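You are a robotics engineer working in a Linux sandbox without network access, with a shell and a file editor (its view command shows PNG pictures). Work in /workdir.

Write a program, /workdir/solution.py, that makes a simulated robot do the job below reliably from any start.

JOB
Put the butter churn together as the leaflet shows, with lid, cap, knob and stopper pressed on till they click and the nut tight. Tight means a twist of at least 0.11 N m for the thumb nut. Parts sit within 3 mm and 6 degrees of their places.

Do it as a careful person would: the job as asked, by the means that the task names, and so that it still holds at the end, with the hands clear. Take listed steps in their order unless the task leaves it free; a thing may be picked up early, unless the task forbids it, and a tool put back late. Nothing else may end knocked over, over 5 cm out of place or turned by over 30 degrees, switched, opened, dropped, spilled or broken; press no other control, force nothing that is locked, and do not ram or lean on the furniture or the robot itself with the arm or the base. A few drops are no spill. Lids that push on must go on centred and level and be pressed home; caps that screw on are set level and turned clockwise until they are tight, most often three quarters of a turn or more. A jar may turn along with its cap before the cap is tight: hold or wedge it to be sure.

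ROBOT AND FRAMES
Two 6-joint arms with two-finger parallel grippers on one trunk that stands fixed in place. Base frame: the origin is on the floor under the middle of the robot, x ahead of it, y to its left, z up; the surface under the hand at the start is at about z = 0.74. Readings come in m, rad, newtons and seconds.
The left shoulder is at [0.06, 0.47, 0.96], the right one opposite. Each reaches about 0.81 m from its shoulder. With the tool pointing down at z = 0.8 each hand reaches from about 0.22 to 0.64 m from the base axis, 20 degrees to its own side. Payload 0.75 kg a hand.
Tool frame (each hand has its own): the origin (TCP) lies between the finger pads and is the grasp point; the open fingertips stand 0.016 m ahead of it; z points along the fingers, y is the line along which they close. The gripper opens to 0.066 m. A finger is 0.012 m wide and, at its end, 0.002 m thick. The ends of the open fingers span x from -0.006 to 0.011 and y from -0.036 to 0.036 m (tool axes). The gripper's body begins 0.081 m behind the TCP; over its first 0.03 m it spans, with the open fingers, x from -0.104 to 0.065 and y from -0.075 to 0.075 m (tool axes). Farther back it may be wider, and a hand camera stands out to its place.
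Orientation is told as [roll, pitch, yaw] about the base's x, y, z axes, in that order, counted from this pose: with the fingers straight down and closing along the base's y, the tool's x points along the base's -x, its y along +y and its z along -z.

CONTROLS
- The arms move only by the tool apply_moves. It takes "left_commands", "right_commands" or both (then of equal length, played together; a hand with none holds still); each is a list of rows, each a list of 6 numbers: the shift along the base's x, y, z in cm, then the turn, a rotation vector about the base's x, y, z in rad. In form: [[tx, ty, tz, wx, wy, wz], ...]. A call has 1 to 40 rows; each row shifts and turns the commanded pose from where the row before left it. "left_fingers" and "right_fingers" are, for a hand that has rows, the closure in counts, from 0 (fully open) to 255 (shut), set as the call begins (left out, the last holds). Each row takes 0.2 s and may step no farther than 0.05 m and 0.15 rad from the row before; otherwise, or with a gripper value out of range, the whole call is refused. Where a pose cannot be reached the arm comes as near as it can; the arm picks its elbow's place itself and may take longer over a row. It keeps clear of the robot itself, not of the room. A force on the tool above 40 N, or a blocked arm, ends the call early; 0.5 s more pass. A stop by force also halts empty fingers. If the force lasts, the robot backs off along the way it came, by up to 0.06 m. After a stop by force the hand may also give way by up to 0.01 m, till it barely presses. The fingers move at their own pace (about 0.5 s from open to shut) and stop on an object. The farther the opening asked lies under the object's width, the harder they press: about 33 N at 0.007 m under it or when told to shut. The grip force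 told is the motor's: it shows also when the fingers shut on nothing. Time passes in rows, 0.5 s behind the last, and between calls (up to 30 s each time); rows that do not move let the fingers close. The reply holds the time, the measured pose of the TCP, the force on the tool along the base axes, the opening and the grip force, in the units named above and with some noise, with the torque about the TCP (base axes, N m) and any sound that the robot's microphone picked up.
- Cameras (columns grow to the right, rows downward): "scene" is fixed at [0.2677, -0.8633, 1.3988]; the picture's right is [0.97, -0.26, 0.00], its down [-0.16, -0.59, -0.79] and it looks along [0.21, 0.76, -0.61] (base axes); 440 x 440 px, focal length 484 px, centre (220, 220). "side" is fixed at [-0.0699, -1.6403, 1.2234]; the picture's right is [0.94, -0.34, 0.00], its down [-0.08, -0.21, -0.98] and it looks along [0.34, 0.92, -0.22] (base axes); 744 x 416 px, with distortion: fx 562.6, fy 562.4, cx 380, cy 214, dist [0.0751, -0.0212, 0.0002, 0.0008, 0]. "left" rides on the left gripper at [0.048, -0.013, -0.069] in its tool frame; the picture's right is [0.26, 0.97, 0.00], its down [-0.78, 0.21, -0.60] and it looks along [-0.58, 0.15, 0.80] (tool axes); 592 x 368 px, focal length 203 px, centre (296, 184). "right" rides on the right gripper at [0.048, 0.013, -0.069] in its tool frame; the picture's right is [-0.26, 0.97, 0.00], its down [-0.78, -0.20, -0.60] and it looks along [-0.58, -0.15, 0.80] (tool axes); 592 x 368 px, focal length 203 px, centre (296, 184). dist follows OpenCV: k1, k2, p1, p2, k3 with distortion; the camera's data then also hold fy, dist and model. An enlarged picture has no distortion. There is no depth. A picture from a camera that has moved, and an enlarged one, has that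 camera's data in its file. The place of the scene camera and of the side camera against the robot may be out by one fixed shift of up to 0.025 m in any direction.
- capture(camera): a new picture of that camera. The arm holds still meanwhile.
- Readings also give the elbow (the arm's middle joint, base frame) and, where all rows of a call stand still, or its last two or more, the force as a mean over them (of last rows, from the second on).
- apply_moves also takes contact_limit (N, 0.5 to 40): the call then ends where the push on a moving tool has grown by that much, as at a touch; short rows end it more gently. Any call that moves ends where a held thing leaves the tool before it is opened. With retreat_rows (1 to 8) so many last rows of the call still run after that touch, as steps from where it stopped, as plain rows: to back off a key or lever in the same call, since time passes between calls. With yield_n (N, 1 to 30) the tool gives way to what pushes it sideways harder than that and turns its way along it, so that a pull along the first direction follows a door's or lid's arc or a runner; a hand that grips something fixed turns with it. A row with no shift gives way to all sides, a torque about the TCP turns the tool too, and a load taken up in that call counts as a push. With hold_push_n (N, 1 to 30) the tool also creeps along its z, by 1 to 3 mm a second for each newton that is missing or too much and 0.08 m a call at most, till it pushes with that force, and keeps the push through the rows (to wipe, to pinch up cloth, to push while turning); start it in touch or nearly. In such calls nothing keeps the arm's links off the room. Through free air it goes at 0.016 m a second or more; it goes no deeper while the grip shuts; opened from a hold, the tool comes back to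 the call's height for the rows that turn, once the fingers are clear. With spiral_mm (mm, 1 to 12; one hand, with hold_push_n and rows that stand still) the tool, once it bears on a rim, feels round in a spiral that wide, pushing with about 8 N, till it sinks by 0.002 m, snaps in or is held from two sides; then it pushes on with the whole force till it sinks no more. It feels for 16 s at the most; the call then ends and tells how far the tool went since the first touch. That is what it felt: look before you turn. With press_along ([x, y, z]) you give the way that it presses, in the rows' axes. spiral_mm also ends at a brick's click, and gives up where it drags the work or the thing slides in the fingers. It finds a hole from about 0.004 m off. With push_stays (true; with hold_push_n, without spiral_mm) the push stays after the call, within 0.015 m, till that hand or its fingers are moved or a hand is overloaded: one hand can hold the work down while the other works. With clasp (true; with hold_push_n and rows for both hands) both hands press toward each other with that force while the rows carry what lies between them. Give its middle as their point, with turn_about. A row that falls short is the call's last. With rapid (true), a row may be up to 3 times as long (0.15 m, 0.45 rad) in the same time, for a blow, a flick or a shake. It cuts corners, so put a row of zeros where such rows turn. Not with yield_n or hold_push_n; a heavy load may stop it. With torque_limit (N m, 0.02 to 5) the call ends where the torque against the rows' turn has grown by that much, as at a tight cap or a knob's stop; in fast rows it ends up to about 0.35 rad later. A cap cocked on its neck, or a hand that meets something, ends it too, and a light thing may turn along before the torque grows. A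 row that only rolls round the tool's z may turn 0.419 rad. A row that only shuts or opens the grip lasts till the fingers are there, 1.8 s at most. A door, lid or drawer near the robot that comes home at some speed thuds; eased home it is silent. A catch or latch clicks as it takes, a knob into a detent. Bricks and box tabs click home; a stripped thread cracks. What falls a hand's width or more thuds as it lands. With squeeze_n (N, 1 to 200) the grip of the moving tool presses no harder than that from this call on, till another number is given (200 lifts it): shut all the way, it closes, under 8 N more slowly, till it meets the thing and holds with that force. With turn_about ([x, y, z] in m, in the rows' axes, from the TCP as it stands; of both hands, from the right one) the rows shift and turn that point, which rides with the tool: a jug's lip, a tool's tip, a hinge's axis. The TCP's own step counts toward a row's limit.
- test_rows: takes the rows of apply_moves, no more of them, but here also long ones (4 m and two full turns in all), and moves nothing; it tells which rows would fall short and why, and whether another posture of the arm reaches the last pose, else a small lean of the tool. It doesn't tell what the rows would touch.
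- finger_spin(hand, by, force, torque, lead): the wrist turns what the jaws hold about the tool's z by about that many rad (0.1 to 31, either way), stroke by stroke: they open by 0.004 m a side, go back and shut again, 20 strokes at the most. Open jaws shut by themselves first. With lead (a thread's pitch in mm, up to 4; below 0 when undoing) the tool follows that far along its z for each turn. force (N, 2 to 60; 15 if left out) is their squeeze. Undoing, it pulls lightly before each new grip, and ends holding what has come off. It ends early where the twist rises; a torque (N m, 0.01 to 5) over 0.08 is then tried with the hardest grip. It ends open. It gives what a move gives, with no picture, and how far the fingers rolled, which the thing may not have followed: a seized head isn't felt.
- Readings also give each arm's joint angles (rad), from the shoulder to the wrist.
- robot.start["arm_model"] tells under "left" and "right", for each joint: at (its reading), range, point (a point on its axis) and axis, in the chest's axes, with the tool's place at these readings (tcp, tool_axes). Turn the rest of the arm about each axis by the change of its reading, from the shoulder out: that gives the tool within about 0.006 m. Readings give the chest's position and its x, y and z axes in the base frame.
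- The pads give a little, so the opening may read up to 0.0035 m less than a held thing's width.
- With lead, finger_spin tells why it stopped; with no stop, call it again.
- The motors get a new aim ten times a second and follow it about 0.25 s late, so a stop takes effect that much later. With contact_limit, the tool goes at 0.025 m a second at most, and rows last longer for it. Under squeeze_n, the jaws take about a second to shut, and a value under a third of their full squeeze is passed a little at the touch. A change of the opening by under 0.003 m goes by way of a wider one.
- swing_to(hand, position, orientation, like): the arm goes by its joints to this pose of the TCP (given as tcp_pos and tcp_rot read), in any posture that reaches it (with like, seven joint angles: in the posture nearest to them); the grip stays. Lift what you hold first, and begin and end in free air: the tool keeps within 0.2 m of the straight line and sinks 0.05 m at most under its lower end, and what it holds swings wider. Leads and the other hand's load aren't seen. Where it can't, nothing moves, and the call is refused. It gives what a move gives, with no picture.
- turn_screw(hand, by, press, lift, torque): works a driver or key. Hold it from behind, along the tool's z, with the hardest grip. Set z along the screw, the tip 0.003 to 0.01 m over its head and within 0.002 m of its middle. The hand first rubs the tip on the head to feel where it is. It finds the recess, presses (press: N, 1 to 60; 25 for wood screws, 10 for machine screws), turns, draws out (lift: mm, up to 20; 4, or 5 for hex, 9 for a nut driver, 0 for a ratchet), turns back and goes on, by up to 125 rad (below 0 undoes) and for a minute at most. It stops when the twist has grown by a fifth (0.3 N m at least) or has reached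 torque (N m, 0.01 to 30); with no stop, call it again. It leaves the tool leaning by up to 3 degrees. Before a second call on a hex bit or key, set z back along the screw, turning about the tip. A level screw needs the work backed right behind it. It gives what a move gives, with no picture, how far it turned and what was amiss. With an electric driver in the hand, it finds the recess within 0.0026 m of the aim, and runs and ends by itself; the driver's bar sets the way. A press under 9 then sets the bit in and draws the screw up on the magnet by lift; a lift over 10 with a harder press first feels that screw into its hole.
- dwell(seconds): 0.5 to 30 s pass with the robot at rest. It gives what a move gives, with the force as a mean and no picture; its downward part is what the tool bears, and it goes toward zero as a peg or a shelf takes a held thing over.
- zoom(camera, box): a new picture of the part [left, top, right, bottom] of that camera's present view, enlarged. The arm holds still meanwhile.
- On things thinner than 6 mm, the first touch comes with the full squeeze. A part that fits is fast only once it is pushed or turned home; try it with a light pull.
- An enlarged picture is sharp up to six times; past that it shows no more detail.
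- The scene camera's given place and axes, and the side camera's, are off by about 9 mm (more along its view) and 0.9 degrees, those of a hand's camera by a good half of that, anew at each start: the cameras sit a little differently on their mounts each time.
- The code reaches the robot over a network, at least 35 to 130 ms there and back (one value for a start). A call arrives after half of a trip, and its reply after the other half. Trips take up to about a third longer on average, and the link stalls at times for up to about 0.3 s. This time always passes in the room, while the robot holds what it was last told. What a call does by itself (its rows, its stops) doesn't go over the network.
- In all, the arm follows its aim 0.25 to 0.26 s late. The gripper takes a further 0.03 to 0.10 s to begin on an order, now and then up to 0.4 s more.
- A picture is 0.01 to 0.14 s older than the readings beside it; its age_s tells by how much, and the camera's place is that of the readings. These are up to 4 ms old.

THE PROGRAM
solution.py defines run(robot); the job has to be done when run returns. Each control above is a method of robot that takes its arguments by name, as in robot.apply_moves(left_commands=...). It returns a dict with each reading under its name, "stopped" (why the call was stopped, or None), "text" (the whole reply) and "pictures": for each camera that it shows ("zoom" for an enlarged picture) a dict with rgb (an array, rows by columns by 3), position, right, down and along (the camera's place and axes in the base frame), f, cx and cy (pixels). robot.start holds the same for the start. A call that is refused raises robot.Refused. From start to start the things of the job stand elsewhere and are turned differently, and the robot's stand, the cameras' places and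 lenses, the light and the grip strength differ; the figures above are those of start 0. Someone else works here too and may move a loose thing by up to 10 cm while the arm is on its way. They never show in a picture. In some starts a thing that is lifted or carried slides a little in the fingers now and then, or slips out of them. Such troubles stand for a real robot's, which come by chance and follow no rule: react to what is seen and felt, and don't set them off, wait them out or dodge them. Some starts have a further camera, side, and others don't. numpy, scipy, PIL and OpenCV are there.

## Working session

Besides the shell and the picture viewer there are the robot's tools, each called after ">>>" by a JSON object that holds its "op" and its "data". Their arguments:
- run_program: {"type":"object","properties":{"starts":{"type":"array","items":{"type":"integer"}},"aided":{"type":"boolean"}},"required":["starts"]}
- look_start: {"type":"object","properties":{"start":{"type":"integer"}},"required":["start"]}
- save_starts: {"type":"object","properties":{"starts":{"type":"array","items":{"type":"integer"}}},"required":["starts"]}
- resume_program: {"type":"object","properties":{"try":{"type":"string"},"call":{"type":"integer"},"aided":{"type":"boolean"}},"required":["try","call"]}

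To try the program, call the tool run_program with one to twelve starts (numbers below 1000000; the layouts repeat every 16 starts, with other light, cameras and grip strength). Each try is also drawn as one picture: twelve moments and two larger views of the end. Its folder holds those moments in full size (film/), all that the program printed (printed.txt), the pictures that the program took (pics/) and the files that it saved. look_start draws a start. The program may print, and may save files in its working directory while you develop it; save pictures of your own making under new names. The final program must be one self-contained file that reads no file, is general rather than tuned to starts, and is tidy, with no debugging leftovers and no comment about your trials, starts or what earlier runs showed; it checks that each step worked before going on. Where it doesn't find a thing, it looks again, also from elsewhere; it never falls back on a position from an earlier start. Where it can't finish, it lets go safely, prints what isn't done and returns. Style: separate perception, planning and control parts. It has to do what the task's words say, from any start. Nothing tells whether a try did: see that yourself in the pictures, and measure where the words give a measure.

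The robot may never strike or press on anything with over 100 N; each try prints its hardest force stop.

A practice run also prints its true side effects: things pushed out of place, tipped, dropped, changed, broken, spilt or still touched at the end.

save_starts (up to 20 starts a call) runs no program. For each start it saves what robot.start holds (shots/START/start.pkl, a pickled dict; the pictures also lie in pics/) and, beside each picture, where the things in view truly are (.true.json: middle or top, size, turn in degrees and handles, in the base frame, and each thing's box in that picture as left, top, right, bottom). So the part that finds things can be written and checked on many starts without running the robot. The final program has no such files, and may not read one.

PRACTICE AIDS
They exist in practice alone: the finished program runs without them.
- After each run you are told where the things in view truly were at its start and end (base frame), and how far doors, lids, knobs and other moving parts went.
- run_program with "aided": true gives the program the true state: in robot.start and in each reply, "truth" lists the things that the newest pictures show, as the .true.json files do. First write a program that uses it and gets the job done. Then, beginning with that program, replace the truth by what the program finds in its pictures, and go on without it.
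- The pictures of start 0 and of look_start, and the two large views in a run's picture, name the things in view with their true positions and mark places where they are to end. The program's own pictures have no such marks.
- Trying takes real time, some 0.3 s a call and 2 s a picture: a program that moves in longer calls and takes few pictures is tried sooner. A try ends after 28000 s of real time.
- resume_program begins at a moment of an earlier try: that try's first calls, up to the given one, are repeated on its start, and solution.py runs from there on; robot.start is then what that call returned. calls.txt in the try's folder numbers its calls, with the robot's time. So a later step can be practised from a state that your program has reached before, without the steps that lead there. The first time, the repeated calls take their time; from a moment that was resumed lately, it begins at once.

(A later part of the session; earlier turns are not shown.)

```bash
cd /workdir; cat src/c2_search.py src/c3_eye.py src/d_plan.py
```

```text
# Hue in degrees, its tolerance, and the least and greatest saturation of each coloured material.
HUES = {"red": (0, 14, 0.36, 1.0), "blue": (213, 22, 0.42, 1.0), "wood": (28, 10, 0.33, 0.78),
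        "brass": (42, 13, 0.62, 1.0), "ivory": (36, 22, 0.10, 0.36)}


def ramp(values, low, high):
    return np.clip((values - low) / (high - low), 0, 1)


def material_maps(rgb):
    """For each material, how well each pixel's colour suits it."""
    hue, saturation, value = cv2.split(cv2.cvtColor(rgb.astype(np.float32) / 255, cv2.COLOR_RGB2HSV))
    maps = {name: ramp(np.abs(wrap(hue - middle, 360)), 1.5 * width, 0.7 * width) * ramp(value, 0.06, 0.14)
            * ramp(saturation, low - 0.06, low + 0.04) * ramp(saturation, high + 0.1, high)
            for name, (middle, width, low, high) in HUES.items()}
    maps["ivory"] *= ramp(value, 0.25, 0.45)
    maps["black"] = ramp(value, 0.36, 0.2) * ramp(saturation * value, 0.12, 0.05)
    maps["steel"] = ramp(saturation, 0.35, 0.2) * ramp(value, 0.12, 0.25)
    return np.array([maps[name] for name in MATERIALS])


def direction_maps(view):
    """For each of eight directions, how clear an edge with that normal lies near each pixel."""
    across, down = (cv2.Sobel(view.blurred(0.7), cv2.CV_32F, *order) / 4 for order in ((1, 0), (0, 1)))
    xx, yy, xy = (np.mean(a * b, axis=2) for a, b in ((across, across), (down, down), (across, down)))
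    power, angle = np.hypot(xx - yy, 2 * xy), np.arctan2(2 * xy, xx - yy) / 2
    clear = power / (power + max(0.05, 2.5 * np.sqrt(np.median(power))) ** 2)
    maps = [(clear * np.cos(angle - k * np.pi / 8) ** 12).astype(np.float32) for k in range(8)]
    return np.array([0.5 * m + 0.5 * cv2.dilate(m, np.ones((3, 3))) for m in maps])


def aimed(view, point, scale, half):
    """The view turned toward a point, at so many pixels per metre there and so many to each side."""
    rotation = turn_onto(view.camera[:3, 2], point - view.eye) @ view.camera[:3, :3]
    f = scale * norm(point - view.eye)
    source, target = (np.array([[a, 0, c[0]], [0, a, c[1]], [0, 0, 1]])
                      for a, c in ((view.f, view.centre), (f, (half, half))))
    warp = source @ view.camera[:3, :3].T @ rotation @ np.linalg.inv(target)
    smooth = cv2.GaussianBlur(view.rgb, (0, 0), max(0.3, 0.4 * view.scale(point) / scale))
    rgb = cv2.warpPerspective(smooth, warp, (2 * half + 1,) * 2, flags=cv2.INTER_LINEAR | cv2.WARP_INVERSE_MAP,
                              borderMode=cv2.BORDER_REPLICATE)
    return View({"rgb": rgb, "f": f, "cx": half + 0.5, "cy": half + 0.5}, pose(view.eye, rotation))


def slide(shape, guesses, view, radius, grain):
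    """Slides each guessed pose across the view; gives (score, pose) at its best place, best first."""
    outlines = []
    for guess in guesses:
        points, _, _ = view.edges(shape, guess)
        outlines.append(carry(guess, points))
    shown = np.vstack(outlines)
    if len(shown) < 8:
        return []
    middle = (shown.min(axis=0) + shown.max(axis=0)) / 2
    scale = min(1 / grain, view.scale(middle))
    travel = int(radius * scale) + 1
    size = int(np.linalg.norm(shown - middle, axis=1).max() * scale * 1.3) + 2
    local = aimed(view, middle, scale, travel + size)
    local.screens = view.screens
    maps = np.concatenate([direction_maps(local), material_maps(local.rgb)])
    windows = np.lib.stride_tricks.sliding_window_view(maps, (2 * travel + 1,) * 2, axis=(1, 2))
    offsets = np.hypot(*np.mgrid[-travel:travel + 1, -travel:travel + 1]) / travel
    results = []
    for guess in guesses:
        _, pixels, normals = local.edges(shape, guess)
        spots, materials = shape.patches(carry(inverse(guess), view.eye))
        seen = local.shows(carry(guess, spots))
        directions = np.round(np.arctan2(normals[:, 1], normals[:, 0]) * 8 / np.pi).astype(int) % 8
        scores = -0.05 * offsets ** 2
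        for weight, layers, places in ((0.7, directions, pixels),
                                       (0.3, 8 + materials[seen], local.project(carry(guess, spots[seen])))):
            some = np.random.default_rng(0).permutation(len(layers))[:300]
            if len(some):
                columns, rows = np.clip(np.round(places[some]).astype(int) - travel, 0, 2 * size).T
                scores = scores + weight * windows[layers[some], rows, columns].mean(axis=0)
        row, column = np.unravel_index(np.argmax(scores), scores.shape)
        ray = local.ray(local.centre + (column - travel, row - travel))
        results.append((scores[row, column], turned_about(guess, turn_onto(middle - view.eye, ray), view.eye)))
    return sorted(results, key=lambda result: -result[0])


def colour_share(shape, frame, view):
    """How well the picture's colours agree with the shape's materials."""
    spots, materials = shape.patches(carry(inverse(frame), view.eye))
    spots = carry(frame, spots)
    seen = view.shows(spots)
    if not seen.any():
        return 0.5
    pixels = view.project(spots[seen]).astype(np.float32)[None]
    colours = cv2.remap(cv2.blur(view.rgb, (3, 3)), pixels, None, cv2.INTER_LINEAR)
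    return float(material_maps(colours)[materials[seen], 0, np.arange(seen.sum())].mean())


def best_fit(shape, guesses, view, radius, freedom, depths=(0,), keep=4):
    """Searches a view round the guesses, nearer and farther too, and fits the likeliest."""
    size = float(np.ptp(shape.creases[:, :3], axis=0).max())
    grain = float(np.clip(size / 50, 0.4 * MM, 1.3 * MM))
    middle = shape.creases[:, :3].mean(axis=0)
    guesses = [shifted(guess, unit(carry(guess, middle) - view.eye) * depth) for guess in guesses for depth in depths]
    if size > 0.11 and radius > 0.007:
        middle_guess = guesses[len(guesses) // 2]
        guesses += [shifted(middle_guess, way * share * radius) for share in (0.4, 0.8) for way in circle(8)]
    best = Fit(guesses[0])
    for _, guess in slide(shape, guesses, view, radius, grain)[:keep]:
        fit = fit_pose(shape, guess, [view], max(3.5 * grain, 2 * MM), freedom)
        fit.colour = colour_share(shape, fit.frame, view)
        if fit.merit > best.merit:
            best = fit
    return rocked(shape, best, view, freedom) if size > 0.07 and freedom[1] > 0.03 else best


def rocked(shape, fit, view, freedom):
    """A tall or wide thing can fit at its foot and miss at its top: tries it leaning each way."""
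    for lap in range(3):
        start = fit
        for way in circle(6) @ turn(Z * lap):
            other = fit_pose(shape, start.frame @ pose(rotation=turn(way * 2 * DEG)), [view], 3 * MM, freedom)
            if other.score > fit.score + 0.01 and other.count > 0.8 * fit.count:
                fit = other
        if fit is start:
            break
    fit.colour = colour_share(shape, fit.frame, view)
    return fit


class HandCamera:
    """The camera on one hand. It measures its own place from the fingers, and the hand's true lean from
    things known to stand upright, so that it can tell where the fingers truly point."""

    def __init__(self, robot, arm):
        self.robot, self.arm = robot, arm
        self.blank = View(robot.start["pictures"][arm.hand])
        self.given = inverse(arm.tool) @ self.blank.camera
        self.mount = self.given.copy()
        self.lean = np.zeros(3)

    def twist(self, point):
        return turn(turn(Z * self.arm.body.bearing(point)) @ self.lean)

    def true(self, tool):
        return pose(tool[:3, 3], self.twist(tool[:3, 3]) @ tool[:3, :3])

    def as_read(self, hand):
        return pose(hand[:3, 3], self.twist(hand[:3, 3]).T @ hand[:3, :3])

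    @property
    def hand(self):
        return self.true(self.arm.tool)

    def view(self, points=None, margin=0.0, screens=()):
        """A new picture, enlarged to the given points and a margin round them."""
        self.blank.camera = self.hand @ self.mount
        picture = take_picture(self.robot, self.arm.hand, self.blank, points, margin)
        self.arm.notice(camera_pose(picture) @ inverse(self.given))
        hand = self.hand
        view = View(picture, hand @ self.mount, [(jaws(self.arm.width), hand), *screens])
        view.hand = hand
        return view

    def locate(self, shape, guesses, radius, freedom=(10 * MM, 0.08, 0.2), depths=(0,), screens=(), keep=4):
        """Finds a shape within a radius of the guesses, and looks closer where that pays."""
        corners = shape.creases[::5, :3]
        view = self.view(np.vstack([carry(guess, corners) for guess in guesses]), radius, screens)
        fit = best_fit(shape, guesses, view, radius, freedom, depths, keep)
        if fit.merit > 0.15 and radius > 0.25 * np.ptp(corners, axis=0).max():
            view = self.view(carry(fit.frame, corners), 3 * MM, screens)
            fit = best_fit(shape, [fit.frame], view, 3 * MM, freedom, (-2 * MM, 0, 2 * MM), 2)
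        fit.hand = view.hand
        SHOW(view, shape, fit)  #dev
        return fit

    def track(self, shape, frame, screens=(), freedom=(3 * MM, 0.004, 0.003)):
        """Follows a shape whose turn is known and whose place is nearly so, even where little of it shows."""
        view = self.view(carry(frame, shape.creases[::5, :3]), 4 * MM, screens)
        fit = max((fit_pose(shape, frame, [view], search * MM, freedom) for search in (1.5, 4)), key=lambda f: f.score)
        fit.colour, fit.hand = colour_share(shape, fit.frame, view), view.hand
        SHOW(view, shape, fit)  #dev
        return fit

    def foresee(self, shape, frame, hand, screens=(), point=(0, 0, 0)):
        """How uncertain a point of a shape would be if it were measured with the hand in a pose."""
        self.blank.camera, self.blank.screens = hand @ self.mount, [(jaws(self.arm.width), hand), *screens]
        points, _, normals = self.blank.edges(shape, frame)
        _, rates = edge_misses(self.blank, frame, points, normals, 0.0)
        prior = np.diag(1 / np.repeat((20 * MM, 0.03, 0.1), (3, 2, 1)) ** 2)
        return Fit(frame, spread_of_pose=np.linalg.inv(rates.T @ rates + prior)).doubt(point)

    def level(self, fit, gain=1.0):
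        """Learns the hand's lean from a thing that stands upright; moves the fit to match."""
        correction = turn(gain * turn_vector(turn_onto(fit.frame[:3, 2], Z)))
        pivot = fit.hand[:3, 3]
        self.lean = turn(-Z * self.arm.body.bearing(pivot)) @ turn_vector(correction @ self.twist(pivot))
        fit.frame, fit.hand = (turned_about(frame, correction, pivot) for frame in (fit.frame, fit.hand))

    def finger_views(self):
        """The fingers as they stand, wide and enlarged, in the tool's frame."""
        tips = carry(self.hand, [FINGERTIP + Y * side * self.arm.width / 2 for side in (-1, 1)])
        views = [self.view(), self.view(tips, 0.018)]
        for view in views:
            view.camera, view.screens = self.given, []
        return [(jaws(self.arm.width), view) for view in views]

    def calibrate(self, sights):
        shapes, views = map(list, zip(*sights))
        guesses = [pose(unit(FINGERTIP - self.given[:3, 3]) * depth) for depth in np.arange(-14, 15, 4) * MM]
        fit = max((fit_pose(shapes, guess, views, 3 * MM, (6 * MM, 0.01, 0.01), pose())
                   for _, guess in slide(shapes[0], guesses, views[0], 0.016, 0.5 * MM)[:3]), key=lambda f: f.score)
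        self.mount = inverse(fit.frame) @ self.given
        log('calib', self.arm.hand, round(fit.score, 2), fit.frame[:3, 3] * 1e3, turn_vector(fit.frame[:3, :3]) / DEG)  #dev
        return fit.score > 0.55


def take_picture(robot, camera, wide, points=None, margin=0.0):
    """The camera's whole picture, or the part of it that holds the points."""
    if points is not None:
        points = np.asarray(points)
        pixels = wide.project(points)
        border = (margin * (1.0 + 0.5 * np.linalg.norm(pixels - wide.centre, axis=1) / wide.f)
                  * np.array([wide.scale(point) for point in points]))[:, None]
        low, high = (np.clip(corner, 0, wide.size) for corner in
                     ((pixels - border).min(axis=0), (pixels + border).max(axis=0)))
        share = max(np.max((high - low) / wide.size), 1 / 6)
        if share < 0.85:
            half = wide.size * share / 2
            middle = np.clip((low + high) / 2, half, wide.size - half)
            box = [int(round(v)) for v in (*(middle - half), *(middle + half))]
            return robot.zoom(camera=camera, box=box)["pictures"]["zoom"]
    return robot.capture(camera=camera)["pictures"][camera]


# =============================================================================
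# Planning
# =============================================================================

def lattice(low, high, step):
    """Points on the faces of a box given in mm."""
    axes = [np.linspace(a, b, 2 + int((b - a) / step)) for a, b in zip(low, high)]
    points = np.array(list(itertools.product(*axes)))
    return points[np.any((points == low) | (points == high), axis=1)] * MM


HAND_BODY = np.vstack([lattice((-22, -75, -111), (22, 75, -81), 24), lattice((38, -22, -105), (76, 22, -60), 24),
                       lattice((-104, -22, -140), (-20, 22, -95), 24), lattice((-30, -35, -225), (30, 35, -111), 36)])


def finger_points(opening):
    rings = np.array([finger_ring(z, opening, side) for side in (-1, 1) for z in (16, 10, 3, -5, -14, -24, -36, -48, -62)])
    return np.vstack([rings, (rings + np.roll(rings, 1, axis=1)) / 2]).reshape(-1, 3) * MM


class Room:
    """Where the things are believed to be, and how much space is left round them."""

    def __init__(self):
        self.places = {}
        self.built = []

    def update(self, name, frame):
        """Notes a thing's place; the parts of the churn move together."""
        change = frame @ inverse(self.places[name]) if name in self.built else None
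        for other in self.built if change is not None else ():
            self.places[other] = change @ self.places[other]
        self.places[name] = frame

    def screens(self, name, point):
        """The things near a point that may hide the named one."""
        return [(PARTS[other].shape, frame) for other, frame in self.places.items()
                if other != name and norm((frame[:3, 3] - point)[:2]) < 0.09]

    def clearance(self, points, without=()):
        """The least distance from the points to any thing, to the robot's stand and to the back of the table."""
        least = np.min(np.maximum(points[:, 0] - 0.17, points[:, 2] - 0.85))
        least = min(least, np.min(BACK - points[:, 0] + 0.35 * np.maximum(points[:, 2] - TABLE - 0.06, 0)
                                  + np.maximum(TABLE + 0.05 - points[:, 2], 0) * 5))
        for name, frame in self.places.items():
            if name in without:
                continue
            part = PARTS[name]
            local = (points - frame[:3, 3]) @ frame[:3, :3]
            local = local[np.abs(local - part.middle).max(axis=1) < part.size + 0.03][:, None]
            if len(local):
                out = np.linalg.norm(local[..., :2] - part.bulk[:, :2], axis=2) - part.bulk[:, 2]
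                up = np.maximum(part.bulk[:, 3] - local[..., 2], local[..., 2] - part.bulk[:, 4])
                least = min(least, np.min(np.hypot(np.maximum(out, 0), np.maximum(up, 0))
                                          + np.minimum(np.maximum(out, up), 0)))
        return float(least)

    def hand_clearance(self, hand, opening, without=()):
        """The space round the fingers, and that round the hand's body less what it needs beyond them."""
        body = carry(hand, HAND_BODY)
        return min(self.clearance(carry(hand, finger_points(opening)), without),
                   self.clearance(body) - 0.006, body[:, 2].min() - BOARD - 0.012)


BACK = 0.76


def grip_pose(part, spin, lean, sideways=FINGERTIP[0]):
    """The tool's pose in a part's frame, with the fingers leaning about the line on which they close."""
    rotation = turn(Z * spin) @ turn(Y * lean) @ TOOL_DOWN
    point = part.grip + Z * 4 * MM * abs(np.sin(lean))
    if part.name == "jar":
        point = turn(Z * spin) @ point
    return pose(point - rotation @ [sideways, 0, FINGERTIP[2]], rotation)


def route(body, room, start, goal, points, without=(), margin=0.02):
    """Joint angles along a way between two tool poses on which the points that ride with the tool stay clear."""
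    first, last = body.solve(start), body.solve(goal)

    def space(q):
        _, places, tool = body.chain(q)
        riding = carry(tool, points)
        forearm = places[2] + np.linspace(0, 1, 7)[:, None] * (places[3] - places[2])
        return min(room.clearance(riding, without), room.clearance(forearm, without) - 0.035,
                   riding[:, 2].min() - BOARD + 0.01)

    def elbow_step(a, b):
        return 0.04 if min(body.slack(body.forward(q)) for q in (a, b)) < 0.045 else 0.1

    def steps(a, b):
        distance, angle = gap(body.forward(a), body.forward(b))
        count = int(max(distance / 0.02, angle / 0.1, np.abs(a - b).max() / 0.1, abs(a[2] - b[2]) / elbow_step(a, b))) + 1
        return [a + (b - a) * k / count for k in range(1, count + 1)]

    def raised(tool, height, reach):
        bearing = body.bearing(tool[:3, 3])
        reach = min(reach, body.reach(tool[:3, 3]))
        place = body.shoulder + turn(Z * bearing) @ X * reach
        return body.solve(pose([*place[:2], max(height, tool[2, 3])], tool[:3, :3]), 0.02)

    ways = [[first, last]]
    for height, reach in itertools.product(np.arange(0.80, 1.16, 0.04), (1.0, 0.56, 0.5, 0.42, 0.33, 0.25)):
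        a, b = raised(start, height, reach), raised(goal, height, reach)
        ways += [[first, *vias, last] for vias in ([a], [b], [a, b]) if all(q is not None for q in vias)]

    def length(way):
        return sum(gap(body.forward(a), body.forward(b))[0] + 0.02 for a, b in zip(way, way[1:]))

    ends = [(body.forward(q)[:3, 3], space(q)) for q in (first, last)]
    best, best_lack = None, np.inf
    for way in sorted(ways, key=length):
        joints, lack = [q for a, b in zip(way, way[1:]) for q in steps(a, b)], 0.0
        for q in joints:
            at = body.forward(q)[:3, 3]
            needed = min(margin, *(room_left - 0.002 + 0.15 * norm(at - end) for end, room_left in ends))
            lack = max(lack, needed - space(q))
            if lack >= best_lack:
                break
        if lack < best_lack:
            best, best_lack = joints, lack
        if lack <= 0:
            break
    if best_lack > 0: log('route lacks', round(best_lack, 4))  #dev
    return best if best_lack < 0.6 * margin else None
```

```bash
cd /workdir; cat src/e_control.py src/f_hand.py src/dev.py
```

```text
# =============================================================================
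# Control
# =============================================================================

class Setback(Exception):
    """A step has not worked."""


class Arm:
    """One arm with its soft, sticking joints.

    A joint comes to rest off its command by its sag under gravity and by a dead
    band on the side it came from. Paths are commanded that much ahead, and what
    still differs is trimmed away by the readings.
    """

    STIFFNESS = np.array([43.0, 265.0, 227.0, 10.4, 37.0, 10.4])

    def __init__(self, robot, hand):
        self.robot, self.hand = robot, hand
        self.body = Kinematics(robot.start, hand)
        self.take(robot.start)
        self.start_afresh()

    def take(self, reply):
        key = self.hand + "_"
        self.q = self.body.joints_of(reply[key + "joint angles"])
        self.notice(pose(reply[key + "tcp_pos"],
                         Rotation.from_euler("xyz", reply[key + "tcp_rot"]).as_matrix() @ TOOL_DOWN))
        self.width = reply[key + "grip_width"]
        self.force = np.array(reply.get(key + "mean force", reply[key + "contact_force"]))
        self.moment = np.array(reply[key + "moment"])
        self.reply = reply
        return reply

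    def notice(self, tool):
        q = self.body.solve(tool)
        self.tool, self.q = tool, self.q if q is None else q

    def joints_for(self, tool):
        q = self.body.solve(tool)
        if q is None:
            raise Setback(f"the {self.hand} arm cannot reach that far")
        return q

    def start_afresh(self):
        """Takes the robot's command, which it does not tell, to be what holds the arm where it is."""
        self.way = np.zeros(6)
        self.shift, self.twist = np.zeros(3), np.eye(3)
        self.command = self.command_for(self.q)

    def sag_and_band(self, q):
        axes, places, tool = self.body.chain(q)
        weights = ((1.9, places[2], 2), (9.0, places[3], 3), (4.3, carry(tool, [-0.02, 0, -0.133]), 6))
        load = sum(weight * np.sum(np.cross(point - places, -Z) * axes, axis=1) * (np.arange(6) < joints)
                   for weight, point, joints in weights)
        return (-load * [0, 0.0038, 0.0017, 0.012, 0.009, 0],
                np.abs(load) * [0, 0.0017, 0.0017, 0, 0, 0] + [0.0019, 0.0085, 0, 0.0017, 0.0038, 0.002])

    def command_for(self, q, push=None):
        sag, band = self.sag_and_band(q)
        ahead = q + sag + self.way * band
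        if push is not None:
            ahead += self.body.jacobian(q).T @ push / self.STIFFNESS
        ahead[2] = max(ahead[2], self.body.crook + 0.05)
        command = self.body.forward(ahead)
        return pose(command[:3, 3] + self.shift, command[:3, :3] @ self.twist)

    def play(self, commands, opening=None, **options):
        """Sends commanded poses as rows; too long a step is split."""
        rows = []
        for command in commands:
            shift = command[:3, 3] - self.command[:3, 3]
            twist = turn_vector(command[:3, :3] @ self.command[:3, :3].T)
            count = int(max(norm(shift) / 0.048, norm(twist) / 0.145)) + 1
            rows += [[float(v) for v in np.r_[shift * 100, twist] / count]] * count
            self.command = command
        if opening is not None:
            options[self.hand + "_fingers"] = int(np.clip(round(255 * (1 - opening / FULL_OPENING)), 0, 255))
        for first in range(0, len(rows), 40):
            self.take(self.robot.apply_moves(**{self.hand + "_commands": rows[first:first + 40]}, **options))
            if self.reply["stopped"]:
                self.start_afresh()
                self.command = self.tool.copy()
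                break
        return self.reply

    def follow(self, joints, **options):
        commands, last = [], self.q
        for q in joints:
            moving = np.abs(q - last) > 0.0007
            self.way = np.where(moving, np.sign(q - last), self.way)
            last = np.where(moving, q, last)
            commands.append(self.command_for(q))
        return self.play(commands, **options)

    def line(self, start, goal, pace):
        distance, angle = gap(start, goal)
        count = int(max(distance / pace, angle / min(0.12, 8 * pace))) + 1
        shares = np.arange(1, count + 1) / count
        shares = np.r_[0.3 / count, shares[:-1], 1 - 0.4 / count, 1 - 0.12 / count, 1]
        return [self.joints_for(between(start, goal, share)) for share in shares]

    def move(self, *goals, pace=0.03, **options):
        joints, start = [], self.tool
        for goal in goals:
            joints += self.line(start, goal, pace)
            start = goal
        return self.follow(joints, **options)

    def learn(self, goal, gain):
        self.shift += gain * (goal[:3, 3] - self.tool[:3, 3])
        self.twist = self.twist @ turn(gain * turn_vector(self.tool[:3, :3].T @ goal[:3, :3]))

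    def rebase(self):
        """Takes the present command to be the right one for where the arm is."""
        model = self.command_for(self.q)
        self.shift += self.command[:3, 3] - model[:3, 3]
        self.twist = self.twist @ model[:3, :3].T @ self.command[:3, :3]

    def ease_in(self, goal, onward=-Z, run_up=0.008):
        """Backs off and runs onto the goal, so that no joint has to break loose on the last millimetres."""
        q, behind = self.joints_for(goal), self.joints_for(shifted(goal, -onward * run_up))
        way = np.where(q - behind < -0.002, -1.0, 1.0)
        behind = q - way * np.maximum(np.abs(q - behind), [0.004, 0.012, 0.01, 0.006, 0.008, 0.008])
        self.way = -way
        back = self.command_for(behind)
        self.way = way
        end = self.command_for(q)
        self.play([back] * 2 + [between(back, end, share) for share in (0.35, 0.6, 0.8, 0.93, 1, 1)])
        self.learn(goal, 0.55)

    def relax(self):
        """Commands the place where the arm is, which takes the load off what it leans on."""
        self.way = np.zeros(6)
        end = self.command_for(self.q)
        self.play([between(self.command, end, share) for share in (0.3, 0.6, 0.85, 1)])

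    def press(self, force, rows=6, hold=2):
        """Bears down from where the arm is; each joint is commanded ahead by its share of the load."""
        q, push = self.q.copy(), np.r_[0, 0, -force, 0, 0, 0]
        rates = np.linalg.solve(self.body.jacobian(q), np.r_[-Z, 0, 0, 0])
        self.way = np.where(np.abs(rates) > 0.3, np.sign(rates), 0)
        end = self.command_for(q, push)
        return self.play([between(self.command, end, k / rows) for k in range(1, rows + 1)] + [end] * hold)

    def grip(self, opening, rows=4, **options):
        return self.play([self.command] * rows, opening, **options)


class Hand:
    """An arm with its camera and what it holds: looking, picking up, lining up and setting down."""

    def __init__(self, robot, name, room):
        self.name, self.room = name, room
        self.arm = Arm(robot, name)
        self.body = self.arm.body
        self.camera = HandCamera(robot, self.arm)
        self.side = np.sign(self.body.shoulder[1])
        self.part, self.held = None, None

    @property
    def pose(self):
        return self.camera.hand

    @property
    def load(self):
        """The pose of the held part."""
        return self.pose @ self.held

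    def can_reach(self, hand, slack=0.015):
        return self.body.solve(self.camera.as_read(hand), slack) is not None

    def move(self, *hands, pace=0.008, **options):
        return self.arm.move(*map(self.camera.as_read, hands), pace=pace, **options)

    def ease_in(self, hand, onward=-Z):
        self.arm.ease_in(self.camera.as_read(hand), onward)

    def travel(self, hand, without=(), opening=None):
        goal = self.camera.as_read(hand)
        self.arm.joints_for(goal)
        points = [HAND_BODY, finger_points(max(self.arm.width, opening or 0))[::2]]
        if self.part:
            points.append(carry(self.held, self.part.hull))
        joints = route(self.body, self.room, self.arm.tool, goal, np.vstack(points), without)
        if joints is None:
            raise Setback("there is no clear way")
        before = joints[-2] if len(joints) > 1 else self.arm.q
        ending = [before + share * (joints[-1] - before) for share in (0.6, 0.88, 1)]
        self.arm.follow([(2 * self.arm.q + joints[0]) / 3] + joints[:-1] + ending, opening=opening)
        if self.arm.reply["stopped"]:
            raise Setback("the arm was stopped on its way")
        self.arm.learn(goal, 0.25)

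    def park(self):
        self.travel(pose((0.3, 0.47 * self.side, 1.02), tool_rotation(0)))

    def calibrate(self):
        sights = []
        for opening in (0.016, 0.04, FULL_OPENING):
            self.arm.grip(opening)
            sights = self.camera.finger_views() + sights
        return self.camera.calibrate(sights)

    # ---- picking up ----

    def opening_for(self, part):
        return min(FULL_OPENING, max(part.width + 0.022, 0.036))

    def grips(self, part, frame):
        """The ways to take a part, as (cost, grip), cheapest first."""
        found = []
        spins = np.arange(0, 360, 15) * DEG if part.turns is None else part.turns
        for spin, lean in itertools.product(spins, np.arange(-80, 81, 10) * DEG):
            grip = grip_pose(part, spin, lean, 0.0 if part.name == "nut" and lean == 0 else FINGERTIP[0])
            hand = frame @ grip
            slant = angle_between(hand[:3, 2], -Z)
            q = self.body.solve(self.camera.as_read(hand), 0.02)
            if slant > 1.0 or q is None or not self.can_reach(shifted(hand, Z * 0.03)):
                continue
            cost = 2 * abs(lean) + 0.5 * (lean != 0) + 0.5 * slant + 0.12 * abs(q[5]) + 0.3 * abs(q[3])
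            found.append((cost + 3 * abs(hand[2, 1]) + 35 * max(0.0, 0.045 - self.body.slack(hand)), grip))
        return sorted(found, key=lambda option: option[0])

    def best_grip(self, part, frame):
        best = (np.inf, None)
        for cost, grip in self.grips(part, frame):
            if cost > best[0]:
                break
            hand = frame @ grip
            way_in = [hand @ pose(-Z * back) for back in (0, 0.025, self.standoff(part, frame, grip))]
            space = min(self.room.hand_clearance(h, self.opening_for(part), [part.name]) for h in way_in)
            cost += 60 * max(0.0, 0.016 - space)
            if space > 0.003 and cost < best[0] and self.can_reach(way_in[-1]):
                best = (cost, grip)
        return best

    def standoff(self, part, frame, grip, gap_left=0.028):
        """How far back along the fingers the tips are clear of the part."""
        return FINGERTIP[2] - carry(inverse(grip), part.hull)[:, 2].min() + gap_left

    def screens(self, part, frame, hand=None):
        screens = self.room.screens(part.name, frame[:3, 3])
        if self.part and self.part is not part:
            screens.append((self.part.shape, (self.pose if hand is None else hand) @ self.held))
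        return screens

    def viewpoint(self, part, point, hand, offsets=(0.0, 0.03, 0.05)):
        """A pose beside the given one from which a point of a part is measured well."""
        frame = self.room.places[part.name]
        options = [(offset, shifted(hand, way * offset)) for offset in offsets for way in circle(12 if offset else 1)]
        costs = [self.camera.foresee(part.shape, frame, there, self.screens(part, frame, there), point) + 0.004 * offset
                 if self.can_reach(there, 0.02) else np.inf for offset, there in options]
        log('  viewpoint', np.array(costs) * 1e3)  #dev
        return options[int(np.argmin(costs))][1]

    def track(self, part):
        frame = self.room.places[part.name]
        fit = self.camera.track(part.shape, frame, self.screens(part, frame))
        log('track', part.name, f'{fit.score:.2f} {fit.colour:.2f} n{fit.count}', fmt(fit.frame), f'v{DEV["n"]}')  #dev
        if fit.score < 0.4 or fit.count < 25:
            raise Setback(f"the {part.name} is not where it was")
        self.room.update(part.name, fit.frame)
        return fit.frame

    def measure(self, part, frame, radius, loose=False, freedom=(10 * MM, 0.08, 0.2)):
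        """Fits a part that is in the given frame, give or take the radius."""
        guesses = [frame]
        if loose and part.period:
            guesses = [frame @ spun(a) for a in np.arange(-3, 4) * 2.5 * DEG]
        depths = np.array([-12, -6, 0, 6, 12] if loose else [-3, 0, 3]) * MM
        fit = self.camera.locate(part.shape, guesses, radius, freedom, depths, self.screens(part, frame))
        if not part.period:
            fit.frame[:3, :3] = turn_onto(frame[:3, 2], fit.frame[:3, 2]) @ frame[:3, :3]
        return fit

    def sight(self, part, radius, loose=False, level=True):
        """Measures a part that lies where the room has it."""
        fit = self.measure(part, self.room.places[part.name], radius, loose)
        log('sight', part.name, f'{fit.score:.2f} {fit.colour:.2f}', fmt(fit.frame), f'v{DEV["n"]}')  #dev
        if fit.merit < 0.22:
            raise Setback(f"the {part.name} is not where it was")
        if level and fit.score > 0.5 and angle_between(fit.frame[:3, 2], Z) < 7 * DEG:
            self.camera.level(fit, 1.0 if part.size > 0.05 else 0.5)
        self.room.update(part.name, fit.frame)
        return fit.frame

    def pick(self, part):
        frame, opening = self.room.places[part.name], self.opening_for(part)
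        _, grip = self.best_grip(part, frame)
        self.travel(frame @ grip @ pose(-Z * self.standoff(part, frame, grip)), opening=FULL_OPENING)
        frame = self.sight(part, 0.03, loose=True)
        _, grip = self.best_grip(part, frame)
        if grip is None:
            raise Setback(f"the {self.name} hand cannot take the {part.name}")
        near = pose(-Z * self.standoff(part, frame, grip, 0.008))
        self.travel(frame @ grip @ near, opening=opening)
        frame = self.sight(part, 0.008)
        self.move(frame @ grip @ near, frame @ grip @ pose(-Z * 0.001))
        for _ in range(5):
            frame = self.sight(part, 0.005)
            miss = carry(inverse(frame @ grip) @ self.pose, FINGERTIP) - FINGERTIP
            log('  miss', miss * 1e3, round(gap(frame @ grip, self.pose)[1] / DEG, 1))  #dev
            if np.all(np.abs(miss) < np.array([1.0, 1.5, 1.3]) * MM * (3 if part.name == "jar" else 1)):
                break
            self.ease_in(frame @ grip, self.pose[:3, 2])
        self.part, self.held = part, inverse(self.pose) @ frame
        del self.room.places[part.name]
        self.arm.grip(part.width + 0.008, 2)
        self.arm.grip(0.0, 5)
        log('  gripped', self.arm.width, self.arm.reply[self.name + '_grip_force'], fmt(self.held))  #dev
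        self.move(shifted(self.pose, Z * 0.025), pace=0.005)
        self.check_load(0.008)

    def check_load(self, radius=0.005):
        """Measures how the part sits in the fingers."""
        part = self.part
        fit = self.measure(part, self.load, radius, freedom=(5 * MM, 0.1, 0.1))
        self.held = inverse(fit.hand) @ fit.frame
        log('  load', f'{fit.score:.2f} {fit.colour:.2f}', fmt(self.held), self.arm.width, f'v{DEV["n"]}')  #dev

    # ---- setting down ----

    def hand_for(self, frame, free_spin=None):
        """The hand's pose that puts the held part in a frame; a round part keeps its present turn."""
        if self.part.period == 0 if free_spin is None else free_spin:
            frame = pose(frame[:3, 3], turn_onto(self.load[:3, 2], frame[:3, 2]) @ self.load[:3, :3])
        return frame @ inverse(self.held)

    def placing(self, frames, lift=0.03, without=()):
        """Of the frames the part may be put in, the one that suits the arm best."""
        best = (np.inf, None)
        for frame in frames:
            hand = frame @ inverse(self.held)
            q = self.body.solve(self.camera.as_read(hand), 0.02)
            if q is None or not self.can_reach(shifted(hand, Z * lift)):
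                continue
            space = self.room.hand_clearance(hand, self.part.width + 0.012, without)
            cost = 0.3 * abs(q[5]) + abs(q[3]) + abs(q[4] - 1.4) * 0.5 + 200 * max(0.0, 0.008 - space)
            if space > 0 and cost < best[0]:
                best = (cost, frame)
        if best[1] is None:
            raise Setback(f"the {self.name} hand cannot set the {self.part.name} down")
        return best[1]

    def line_up(self, aim, tolerance=0.8 * MM, tries=5, point=(0, 0, 0)):
        """Brings the held part to the frame that aim measures."""
        for attempt in range(tries + 1):
            goal = self.hand_for(aim())
            miss = carry(self.load, point) - carry(goal @ self.held, point)
            log('  line up', miss * 1e3, turn_vector(self.pose[:3, :3] @ goal[:3, :3].T) / DEG)  #dev
            if (norm(miss[:2]) < tolerance * (1 + 0.15 * attempt) and abs(miss[2]) < 2 * MM
                    and gap(goal, self.pose)[1] < 1.2 * DEG) or attempt == tries:
                return
            self.ease_in(goal)

    def lower(self, depth, pace=0.002):
        """Goes straight down; gives the distance by which the hand was held up."""
        goal = shifted(self.pose, -Z * depth)
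        self.move(goal, pace=pace)
        log('  lower', round(depth * 1e3, 1), (self.pose[:3, 3] - goal[:3, 3]) * 1e3, self.arm.force)  #dev
        return self.pose[2, 3] - goal[2, 3]

    def bear_down(self, force, rows=6, **options):
        """Pushes straight down with a force; tells whether something clicked."""
        down = self.camera.twist(self.pose[:3, 3]).T @ -Z
        reply = self.arm.play([self.arm.command] * rows, hold_push_n=force, press_along=[float(v) for v in down], **options)
        log('  push', force, self.arm.force, self.pose[:3, 3] * 1e3)  #dev
        return any(word in str(reply.get("heard")) for word in ("snap", "click"))

    def let_go(self, rise=0.02):
        part, frame = self.part, self.load
        self.arm.relax()
        self.arm.grip(part.width + 0.010)
        self.part = None
        self.room.places[part.name] = frame
        back = self.standoff(part, frame, inverse(self.held), rise)
        self.move(self.pose @ pose(-Z * back))

    def set_down(self, spot):
        frame = self.placing([spun(a, (*spot, TABLE)) for a in np.arange(0, 360, 15) * DEG])
        self.travel(shifted(frame, Z * 0.025) @ inverse(self.held))
        self.check_load()
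        self.arm.rebase()
        self.move(self.hand_for(shifted(frame, Z * 0.006)), pace=0.004)
        for depth in (0.008, 0.006, 0.006, 0.006):
            if self.lower(depth) > 0.003:
                break
        self.let_go()


import pickle, time, os
np.set_printoptions(suppress=True, linewidth=200, precision=2)
LOG=open('log.txt','w') if os.path.exists('.link') else None
DEV={'n':0,'robot':None,'truth':{},'t':0,'calls':0}
def log(*a): print(f"[{DEV['calls']} {DEV['t']:.0f}s]",*a,file=LOG,flush=True)
class Spy:
    def __init__(s,r): s.r=r; s.start=r.start; s.Refused=r.Refused; DEV['robot']=s; s.note(r.start)
    def note(s,x):
        for t in x.get('truth',[]): DEV['truth'][t['name'].split()[-1]]=t
        DEV['t']=x.get('time',DEV['t'])
        return x
    def __getattr__(s,k):
        f=getattr(s.r,k)
        def g(**kw):
            x=s.note(f(**kw)); DEV['calls']+=1
            if LOG and DEV.get('full'): open('full.txt','a').write(f"## {DEV['calls']} {k}\n{x['text']}\n")
            lines=[l for l in x['text'].split('\n') if not l.startswith(('left_','right_','chest','time:','stops so far','left joints allow','right joints allow','taken')) and k not in('zoom','capture')]
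            if lines: log('  >',k,lines,{a:b for a,b in x.items() if not a.startswith(('left','right','chest')) and a not in('time','text','pictures','truth','stopped')} if DEV.get('keys') else '')
            return x
        return g
def truth_pose(name):
    t=DEV['truth'][name]; yaw=t.get('yaw',0)*DEG; p=np.array([*t['centre'][:2],t['foot_top_z'][0]])
    if name=='wheel': p[:2]-=.0153*np.array([np.cos(yaw),np.sin(yaw)])
    return spun(yaw,p)
def TR(*names):
    for n in names:
        t=DEV['truth'].get(n)
        if t: log('   truth',n,t['centre'],t.get('yaw'),'tilt',t['tilt'],t['foot_top_z'])
def SHOW(view,shape,fit):
    DEV['n']+=1; im=(255*(view.rgb/255.)**.8).astype(np.uint8)
    _,px,n=view.edges(shape,fit.frame)
    for p,m in zip(px,n):
        t=np.array([m[1],-m[0]])*1.2
        cv2.line(im,tuple(((p-t)*16).round().astype(int)),tuple(((p+t)*16).round().astype(int)),(255,0,255),1,cv2.LINE_AA,4)
    cv2.putText(im,f"{DEV['n']} c{DEV['calls']} s{fit.score:.2f} c{fit.colour:.2f} n{fit.count}",(4,im.shape[0]-6),0,.6,(255,255,0),2)
    if LOG:
        cv2.imwrite(f"v{DEV['n']:03d}.jpg",im[...,::-1])
        if DEV.get('keep'): pickle.dump((view.rgb,view.f,view.centre,view.camera,view.screens and [(s.__dict__,f) for s,f in view.screens],shape.__dict__,fit.frame,fit.score),open(f"v{DEV['n']:03d}.pkl",'wb'))
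def fmt(T): return f"{(T[:3,3]*1e3).round(1)} tilt {angle_between(T[:3,2]*np.sign(T[2,2]),Z)/DEG:.1f} yaw {heading(T[:3,0])/DEG:.1f}"

def refresh(room,*names):
    DEV['robot'].capture(camera='scene')
    for n in names: room.places[n]=truth_pose(n)

def checkpoint(name,room,H,extra=None):
    st={'room':(room.places,room.built),'truth':DEV['truth'],'calls':DEV['calls'],'n':DEV['n'],'extra':extra,'start':{k:v for k,v in DEV['robot'].start.items()},
        'H':{k:dict(arm={a:b for a,b in h.arm.__dict__.items() if a not in('robot','body')},mount=h.camera.mount,lean=h.camera.lean,part=h.part and h.part.name,held=h.held) for k,h in H.items()}}
    pickle.dump(st,open(f'ck_{name}.pkl','wb')); log('CHECKPOINT',name,'call',DEV['calls'])
def restore(robot,path):
    st=pickle.load(open(path,'rb')); robot.start=st['start']; DEV.update(truth=st['truth'],calls=st['calls'],n=st['n'])
    room=Room(); room.places,room.built=st['room']; H={k:Hand(robot,k,room) for k in st['H']}
    for k,d in st['H'].items():
        h=H[k]; h.arm.__dict__.update(d['arm']); h.camera.mount=d['mount']; h.camera.lean=d['lean']; h.part=d['part'] and PARTS[d['part']]; h.held=d['held']
    return room,H,st['extra']
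def snap(h,name,pts=None,m=.01):
    v=h.camera.view(pts,m); cv2.imwrite(f's_{name}.jpg',v.rgb[...,::-1])
```

```bash
cd /workdir; cat job2.py; echo ------; cat job4.py; echo -----; cat job3.py
```

```text
SPOT=(.29,0)
def choose(H,room,n): return min(H.values(),key=lambda h:h.best_grip(PARTS[n],room.places[n])[0])
def fetch(H,room,n):
    h=choose(H,room,n); log('=====',n,h.name)
    o=H['left' if h.name=='right' else 'right']
    if abs(o.pose[1,3])<.4: o.park()
    try: h.pick(PARTS[n])
    except Setback as e:
        log(e); h.camera.view(); refresh(room,n); h.pick(PARTS[n])
    return h
def do_jar(H,room):
    h=fetch(H,room,'jar'); h.set_down(SPOT); h.sight(PARTS['jar'],.015); TR('jar'); room.built=['jar']
def do_paddle(H,room):
    h=fetch(H,room,'paddle'); J=PARTS['jar']
    at=lambda z: pose(room.places['jar'][:3,3]+Z*z*MM)
    f=h.placing([at(7.5)@spun(a) for a in np.arange(0,360,15)*DEG],lift=.14,without=['jar']); R=pose(rotation=f[:3,:3])
    h.travel(at(150)@R@inverse(h.held))
    h.check_load(); h.sight(J,.02,loose=True)
    h.arm.rebase(); h.move(at(145)@R@inverse(h.held),at(50)@R@inverse(h.held))
    h.check_load()
    def aim(): h.sight(J,.006); return at(28)@R
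    h.line_up(aim,1.5*MM)
    h.arm.rebase(); h.lower(h.load[2,3]-at(5)[2,3]); h.check_load(); h.sight(J,.005); log('rel',fmt(inverse(room.places['jar'])@h.load)); TR('paddle','jar')
    h.let_go(.03); h.sight(J,.005); h.sight(PARTS['paddle'],.008,level=False); log('rel',fmt(inverse(room.places['jar'])@room.places['paddle'])); TR('paddle','jar')
    room.built.append('paddle')
def do_lid(H,room):
    h=fetch(H,room,'lid'); J=PARTS['jar']
    at=lambda z: pose(room.places['jar'][:3,3]+Z*z*MM)
    R=spun(np.pi)
    over=at(172)@R@inverse(h.held)
    def shown(w):
        Ts=[shifted(over,w*o) for o in (.11,.055)]
        if not all(h.can_reach(T,.02) for T in Ts): return -1
        return min(h.camera.would_show(J.shape,room.places['jar'],T,[(h.part.shape,T@h.held)]) for T in Ts)
    log([shown(w) for w in circle(12)]); away=max(circle(12),key=shown)
    seen=[]
    for k,off in enumerate((.11,.055)):
        T=shifted(over,away*off)
        h.travel(T) if k==0 else h.move(T)
        if k==0: h.check_load()
        h.sight(J,.02 if k==0 else .008,loose=k==0)
        if k==0: P=h.measure(PARTS['paddle'],room.places['paddle'],.006); log('paddle',P.score,fmt(inverse(room.places['jar'])@P.frame))
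        seen.append((carry(room.places['jar'],Z*.13),carry(room.places['paddle'],Z*.148)))
    rim,pin=2*np.array(seen[1])-np.array(seen[0]); log('seen',np.array(seen)*1e3,rim*1e3,pin*1e3)
    h.move(pose([*pin[:2],pin[2]+.012])@R@inverse(h.held))
    h.line_up(lambda:pose([*pin[:2],pin[2]+.004])@R,1.5*MM)
    h.arm.rebase(); h.move(pose([*pin[:2],pin[2]-.012])@R@inverse(h.held),pace=.003)
    h.line_up(lambda:pose([*rim[:2],rim[2]+.004])@R,1.2*MM); snap(h,'lid0')
    h.arm.rebase(); h.lower(.015); h.check_load(); TR('lid','jar','paddle'); log('lid z',(h.load[:3,3]-rim)*1e3)
    checkpoint('lidon',room,H,rim)
    for F in (10,):
        h.arm.press(F); h.check_load(); TR('lid','jar','paddle'); log('press',F,h.arm.force,'lid z',(h.load[:3,3]-rim)*1e3,fmt(h.load))
    h.let_go(); h.sight(PARTS['lid'],.005); TR('lid','jar','paddle')
def run(robot):
    robot=Spy(robot); DEV["keys"]=True
    if RESUME: room,H,_=restore(robot,RESUME)
    else:
        room=Room(); H={h:Hand(robot,h,room) for h in ('left','right')}
        for n in PARTS: room.places[n]=truth_pose(n)
        for h in H.values(): h.park()
        for h in H.values(): h.calibrate()
    for n in ORDER:
        if n not in room.built: globals()['do_'+n](H,room); checkpoint(n,room,H)
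ORDER=['jar','paddle','lid']
RESUME='/workdir/runs/018_start0/ck_paddle.pkl'
------


def choose(H,room,n): return min(H.values(),key=lambda h:h.best_grip(PARTS[n],room.places[n])[0])
def fetch(H,room,n):
    h=choose(H,room,n); log('=====',n,h.name)
    o=H['left' if h.name=='right' else 'right']
    if abs(o.pose[1,3])<.4: o.park()
    try: h.pick(PARTS[n])
    except Setback as e:
        log(e); h.camera.view(); refresh(room,n); h.pick(PARTS[n])
    return h
LID=PARTS['lid']
def rel(room,F): return fmt(inverse(room.places['lid'])@F)
def bring(h,room,seats,rise,base=LID):
    """seats: frames in the base's frame"""
    L=room.places[base.name]; f=h.placing([L@s for s in seats],lift=rise+.03); seat=inverse(L)@f
    h.travel(h.viewpoint(base,seat[:3,3],shifted(f,Z*max(rise+.02,L[2,3]+.075-f[2,3]))@inverse(h.held))); h.check_load(); h.sight(base,.02,loose=True); h.sight(base,.004)
    over=h.hand_for(shifted(room.places[base.name]@seat,Z*rise))
    h.arm.rebase(); h.move(shifted(over,Z*(h.pose[2,3]-over[2,3])),over,pace=.008)
    return seat
def aim_at(h,room,seat,rise,base=LID):
    def aim(): return shifted(h.track(base)@seat,Z*rise)
    return aim
def report(h,room):
    h.check_load(); h.track(LID); log('  REL',h.part.name,rel(room,h.load)); TR(h.part.name,'lid')
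def after(h,room,n):
    h.sight(LID,.005); f=h.measure(PARTS[n],room.places[n],.005); log('  AFTER',n,f'{f.score:.2f}',rel(room,f.frame),f'v{DEV["n"]}'); TR(n,'lid','paddle'); room.places[n]=f.frame; room.built.append(n)
SQ=Shape().prism(box(-3.2,3.2,3.2),129.8,139.3,step=.7).lathe([(2.6,139.3),(2.6,145.6),(1.7,147.8),(0,147.8)])
def do_gear(H,room):
    h=fetch(H,room,'gear')
    yaw=heading((inverse(room.places['lid'])@room.places['paddle'])[:3,0])
    seat=bring(h,room,[spun(yaw+k*np.pi/2,(0,0,.0158)) for k in range(4)],.045)
    L=h.sight(LID,.004); P=L@spun(yaw,(0,0,-.114)); v=h.camera.view(carry(P,SQ.creases[::5,:3]),.004,[(h.part.shape,h.load)])
    for a in np.arange(-45,45,15):
        f=fit_pose(SQ,P@spun(a*DEG),[v],1*MM,(.7*MM,1e-4,.2)); log('square',a,f'{f.score:.2f}',rel(room,f.frame))
        if a==0: SHOW(v,SQ,f); seat=seat@spun(wrap(heading((inverse(L@seat)@f.frame)[:3,0]),np.pi/2))
    h.move(h.hand_for(shifted(L@seat,Z*.021)),pace=.005)
    h.line_up(aim_at(h,room,seat,.021)); checkpoint('gear_over',room,H,seat)
    h.arm.rebase(); h.lower(.01); report(h,room); h.lower(.014); report(h,room)
    h.let_go(); after(h,room,'gear')
def snap_on(h,room,seat,rise):
    n=h.part.name
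    h.line_up(aim_at(h,room,seat,rise)); checkpoint(n+'_over',room,H_,seat)
    h.arm.rebase(); h.lower(rise+.001); report(h,room)
    for F in (4,7,10,13,16,20):
        ok=h.bear_down(F); report(h,room)
        if ok: break
    h.arm.grip(h.part.width+.01); room.places[n]=h.load; h.part=None
    h.move(shifted(h.pose,Z*.06)); h.arm.rebase(); after(h,room,n)
def rounds(at): return [spun(a,np.array(at)*MM) for a in np.arange(0,360,15)*DEG]
def do_cap(H,room):
    h=fetch(H,room,'cap'); seat=bring(h,room,rounds((0,0,25.4)),.012); snap_on(h,room,seat,.012)
def wheel_seats(room):
    g=heading((inverse(room.places['lid'])@room.places['gear'])[:3,0])+15*DEG
    # a gear tooth at g on the line of centres needs a wheel gap there
    w=np.pi+np.pi/26-wrap(g,np.pi/6)*12/26
    return [spun(w+k*np.pi/13,(POST*MM,0,.0162)) for k in range(26) if 38*DEG<abs(wrap(w+k*np.pi/13-np.pi))<66*DEG]
def do_wheel(H,room):
    h=fetch(H,room,'wheel'); seat=bring(h,room,wheel_seats(room),.045)
    h.line_up(aim_at(h,room,seat,.045)); checkpoint('wheel_over',room,H,seat)
    h.arm.rebase(); h.lower(.016); report(h,room); h.lower(.016); report(h,room); log('seat',fmt(seat)); h.lower(.016); report(h,room)
    h.let_go(); after(h,room,'wheel')
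def do_nut(H,room):
    h=fetch(H,room,'nut'); seat=bring(h,room,rounds((POST,0,47.3)),.0135)
    h.line_up(aim_at(h,room,seat,.0135)); checkpoint('nut_over',room,H,seat)
    h.arm.rebase(); h.lower(.007); report(h,room); h.lower(.004); report(h,room)
    for k in range(6):
        r=h.arm.take(DEV['robot'].finger_spin(hand=h.name,by=6.3,force=15,torque=.15,lead=1.25)); log(r['text'])
        h.sight(LID,.01); f=h.measure(PARTS['nut'],room.places['lid']@pose((POST*MM,0,.052)),.004,loose=True); log('  NUT',f'{f.score:.2f}',rel(room,f.frame),'hand',rel(room,h.pose@pose(Z*.016))); TR('nut','lid','wheel')
def run(robot):
    global H_
    robot=Spy(robot); DEV['full']=True; DEV['keep']=True
    room,H,_=restore(robot,RESUME); H_=H
    for n in ORDER:
        if n not in room.built: globals()['do_'+n](H,room); checkpoint(n,room,H)
ORDER=['gear','cap','wheel','nut']
RESUME='/workdir/runs/026_start0/ck_cap.pkl'
-----

def run(robot):
    robot=Spy(robot); DEV['keys']=True; DEV['full']=True
    room,H,_=restore(robot,'/workdir/runs/021_start0/ck_lid.pkl'); h=H['left']; L=PARTS['lid']
    room.built=['jar','paddle','lid']
    def at(z): return room.places['lid']@pose((0,0,z*MM),TOOL_DOWN@turn(Z*np.pi))@pose(-FINGERTIP)
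    h.travel(at(60),opening=.017); h.sight(L,.008); h.move(at(25)); h.sight(L,.005); h.ease_in(at(18)); h.sight(L,.005)
    down=[float(v) for v in h.camera.twist(h.pose[:3,3]).T@-Z]
    for F in (3,5,7,9,11,13,16,20,24):
        r=h.arm.play([h.arm.command]*6,hold_push_n=F,press_along=down); log('push',F,h.arm.force,(inverse(room.places['lid'])@h.pose@pose(FINGERTIP))[:3,3]*1e3)
        f=h.measure(L,room.places['lid'],.004); log(fmt(f.frame)); TR('lid')
        if r.get('heard'): break
    h.arm.start_afresh(); h.move(at(60)); log('off',(h.pose[:3,3]-at(60)[:3,3])*1e3); h.sight(L,.008); TR('lid')
    checkpoint('lid',room,H)
```

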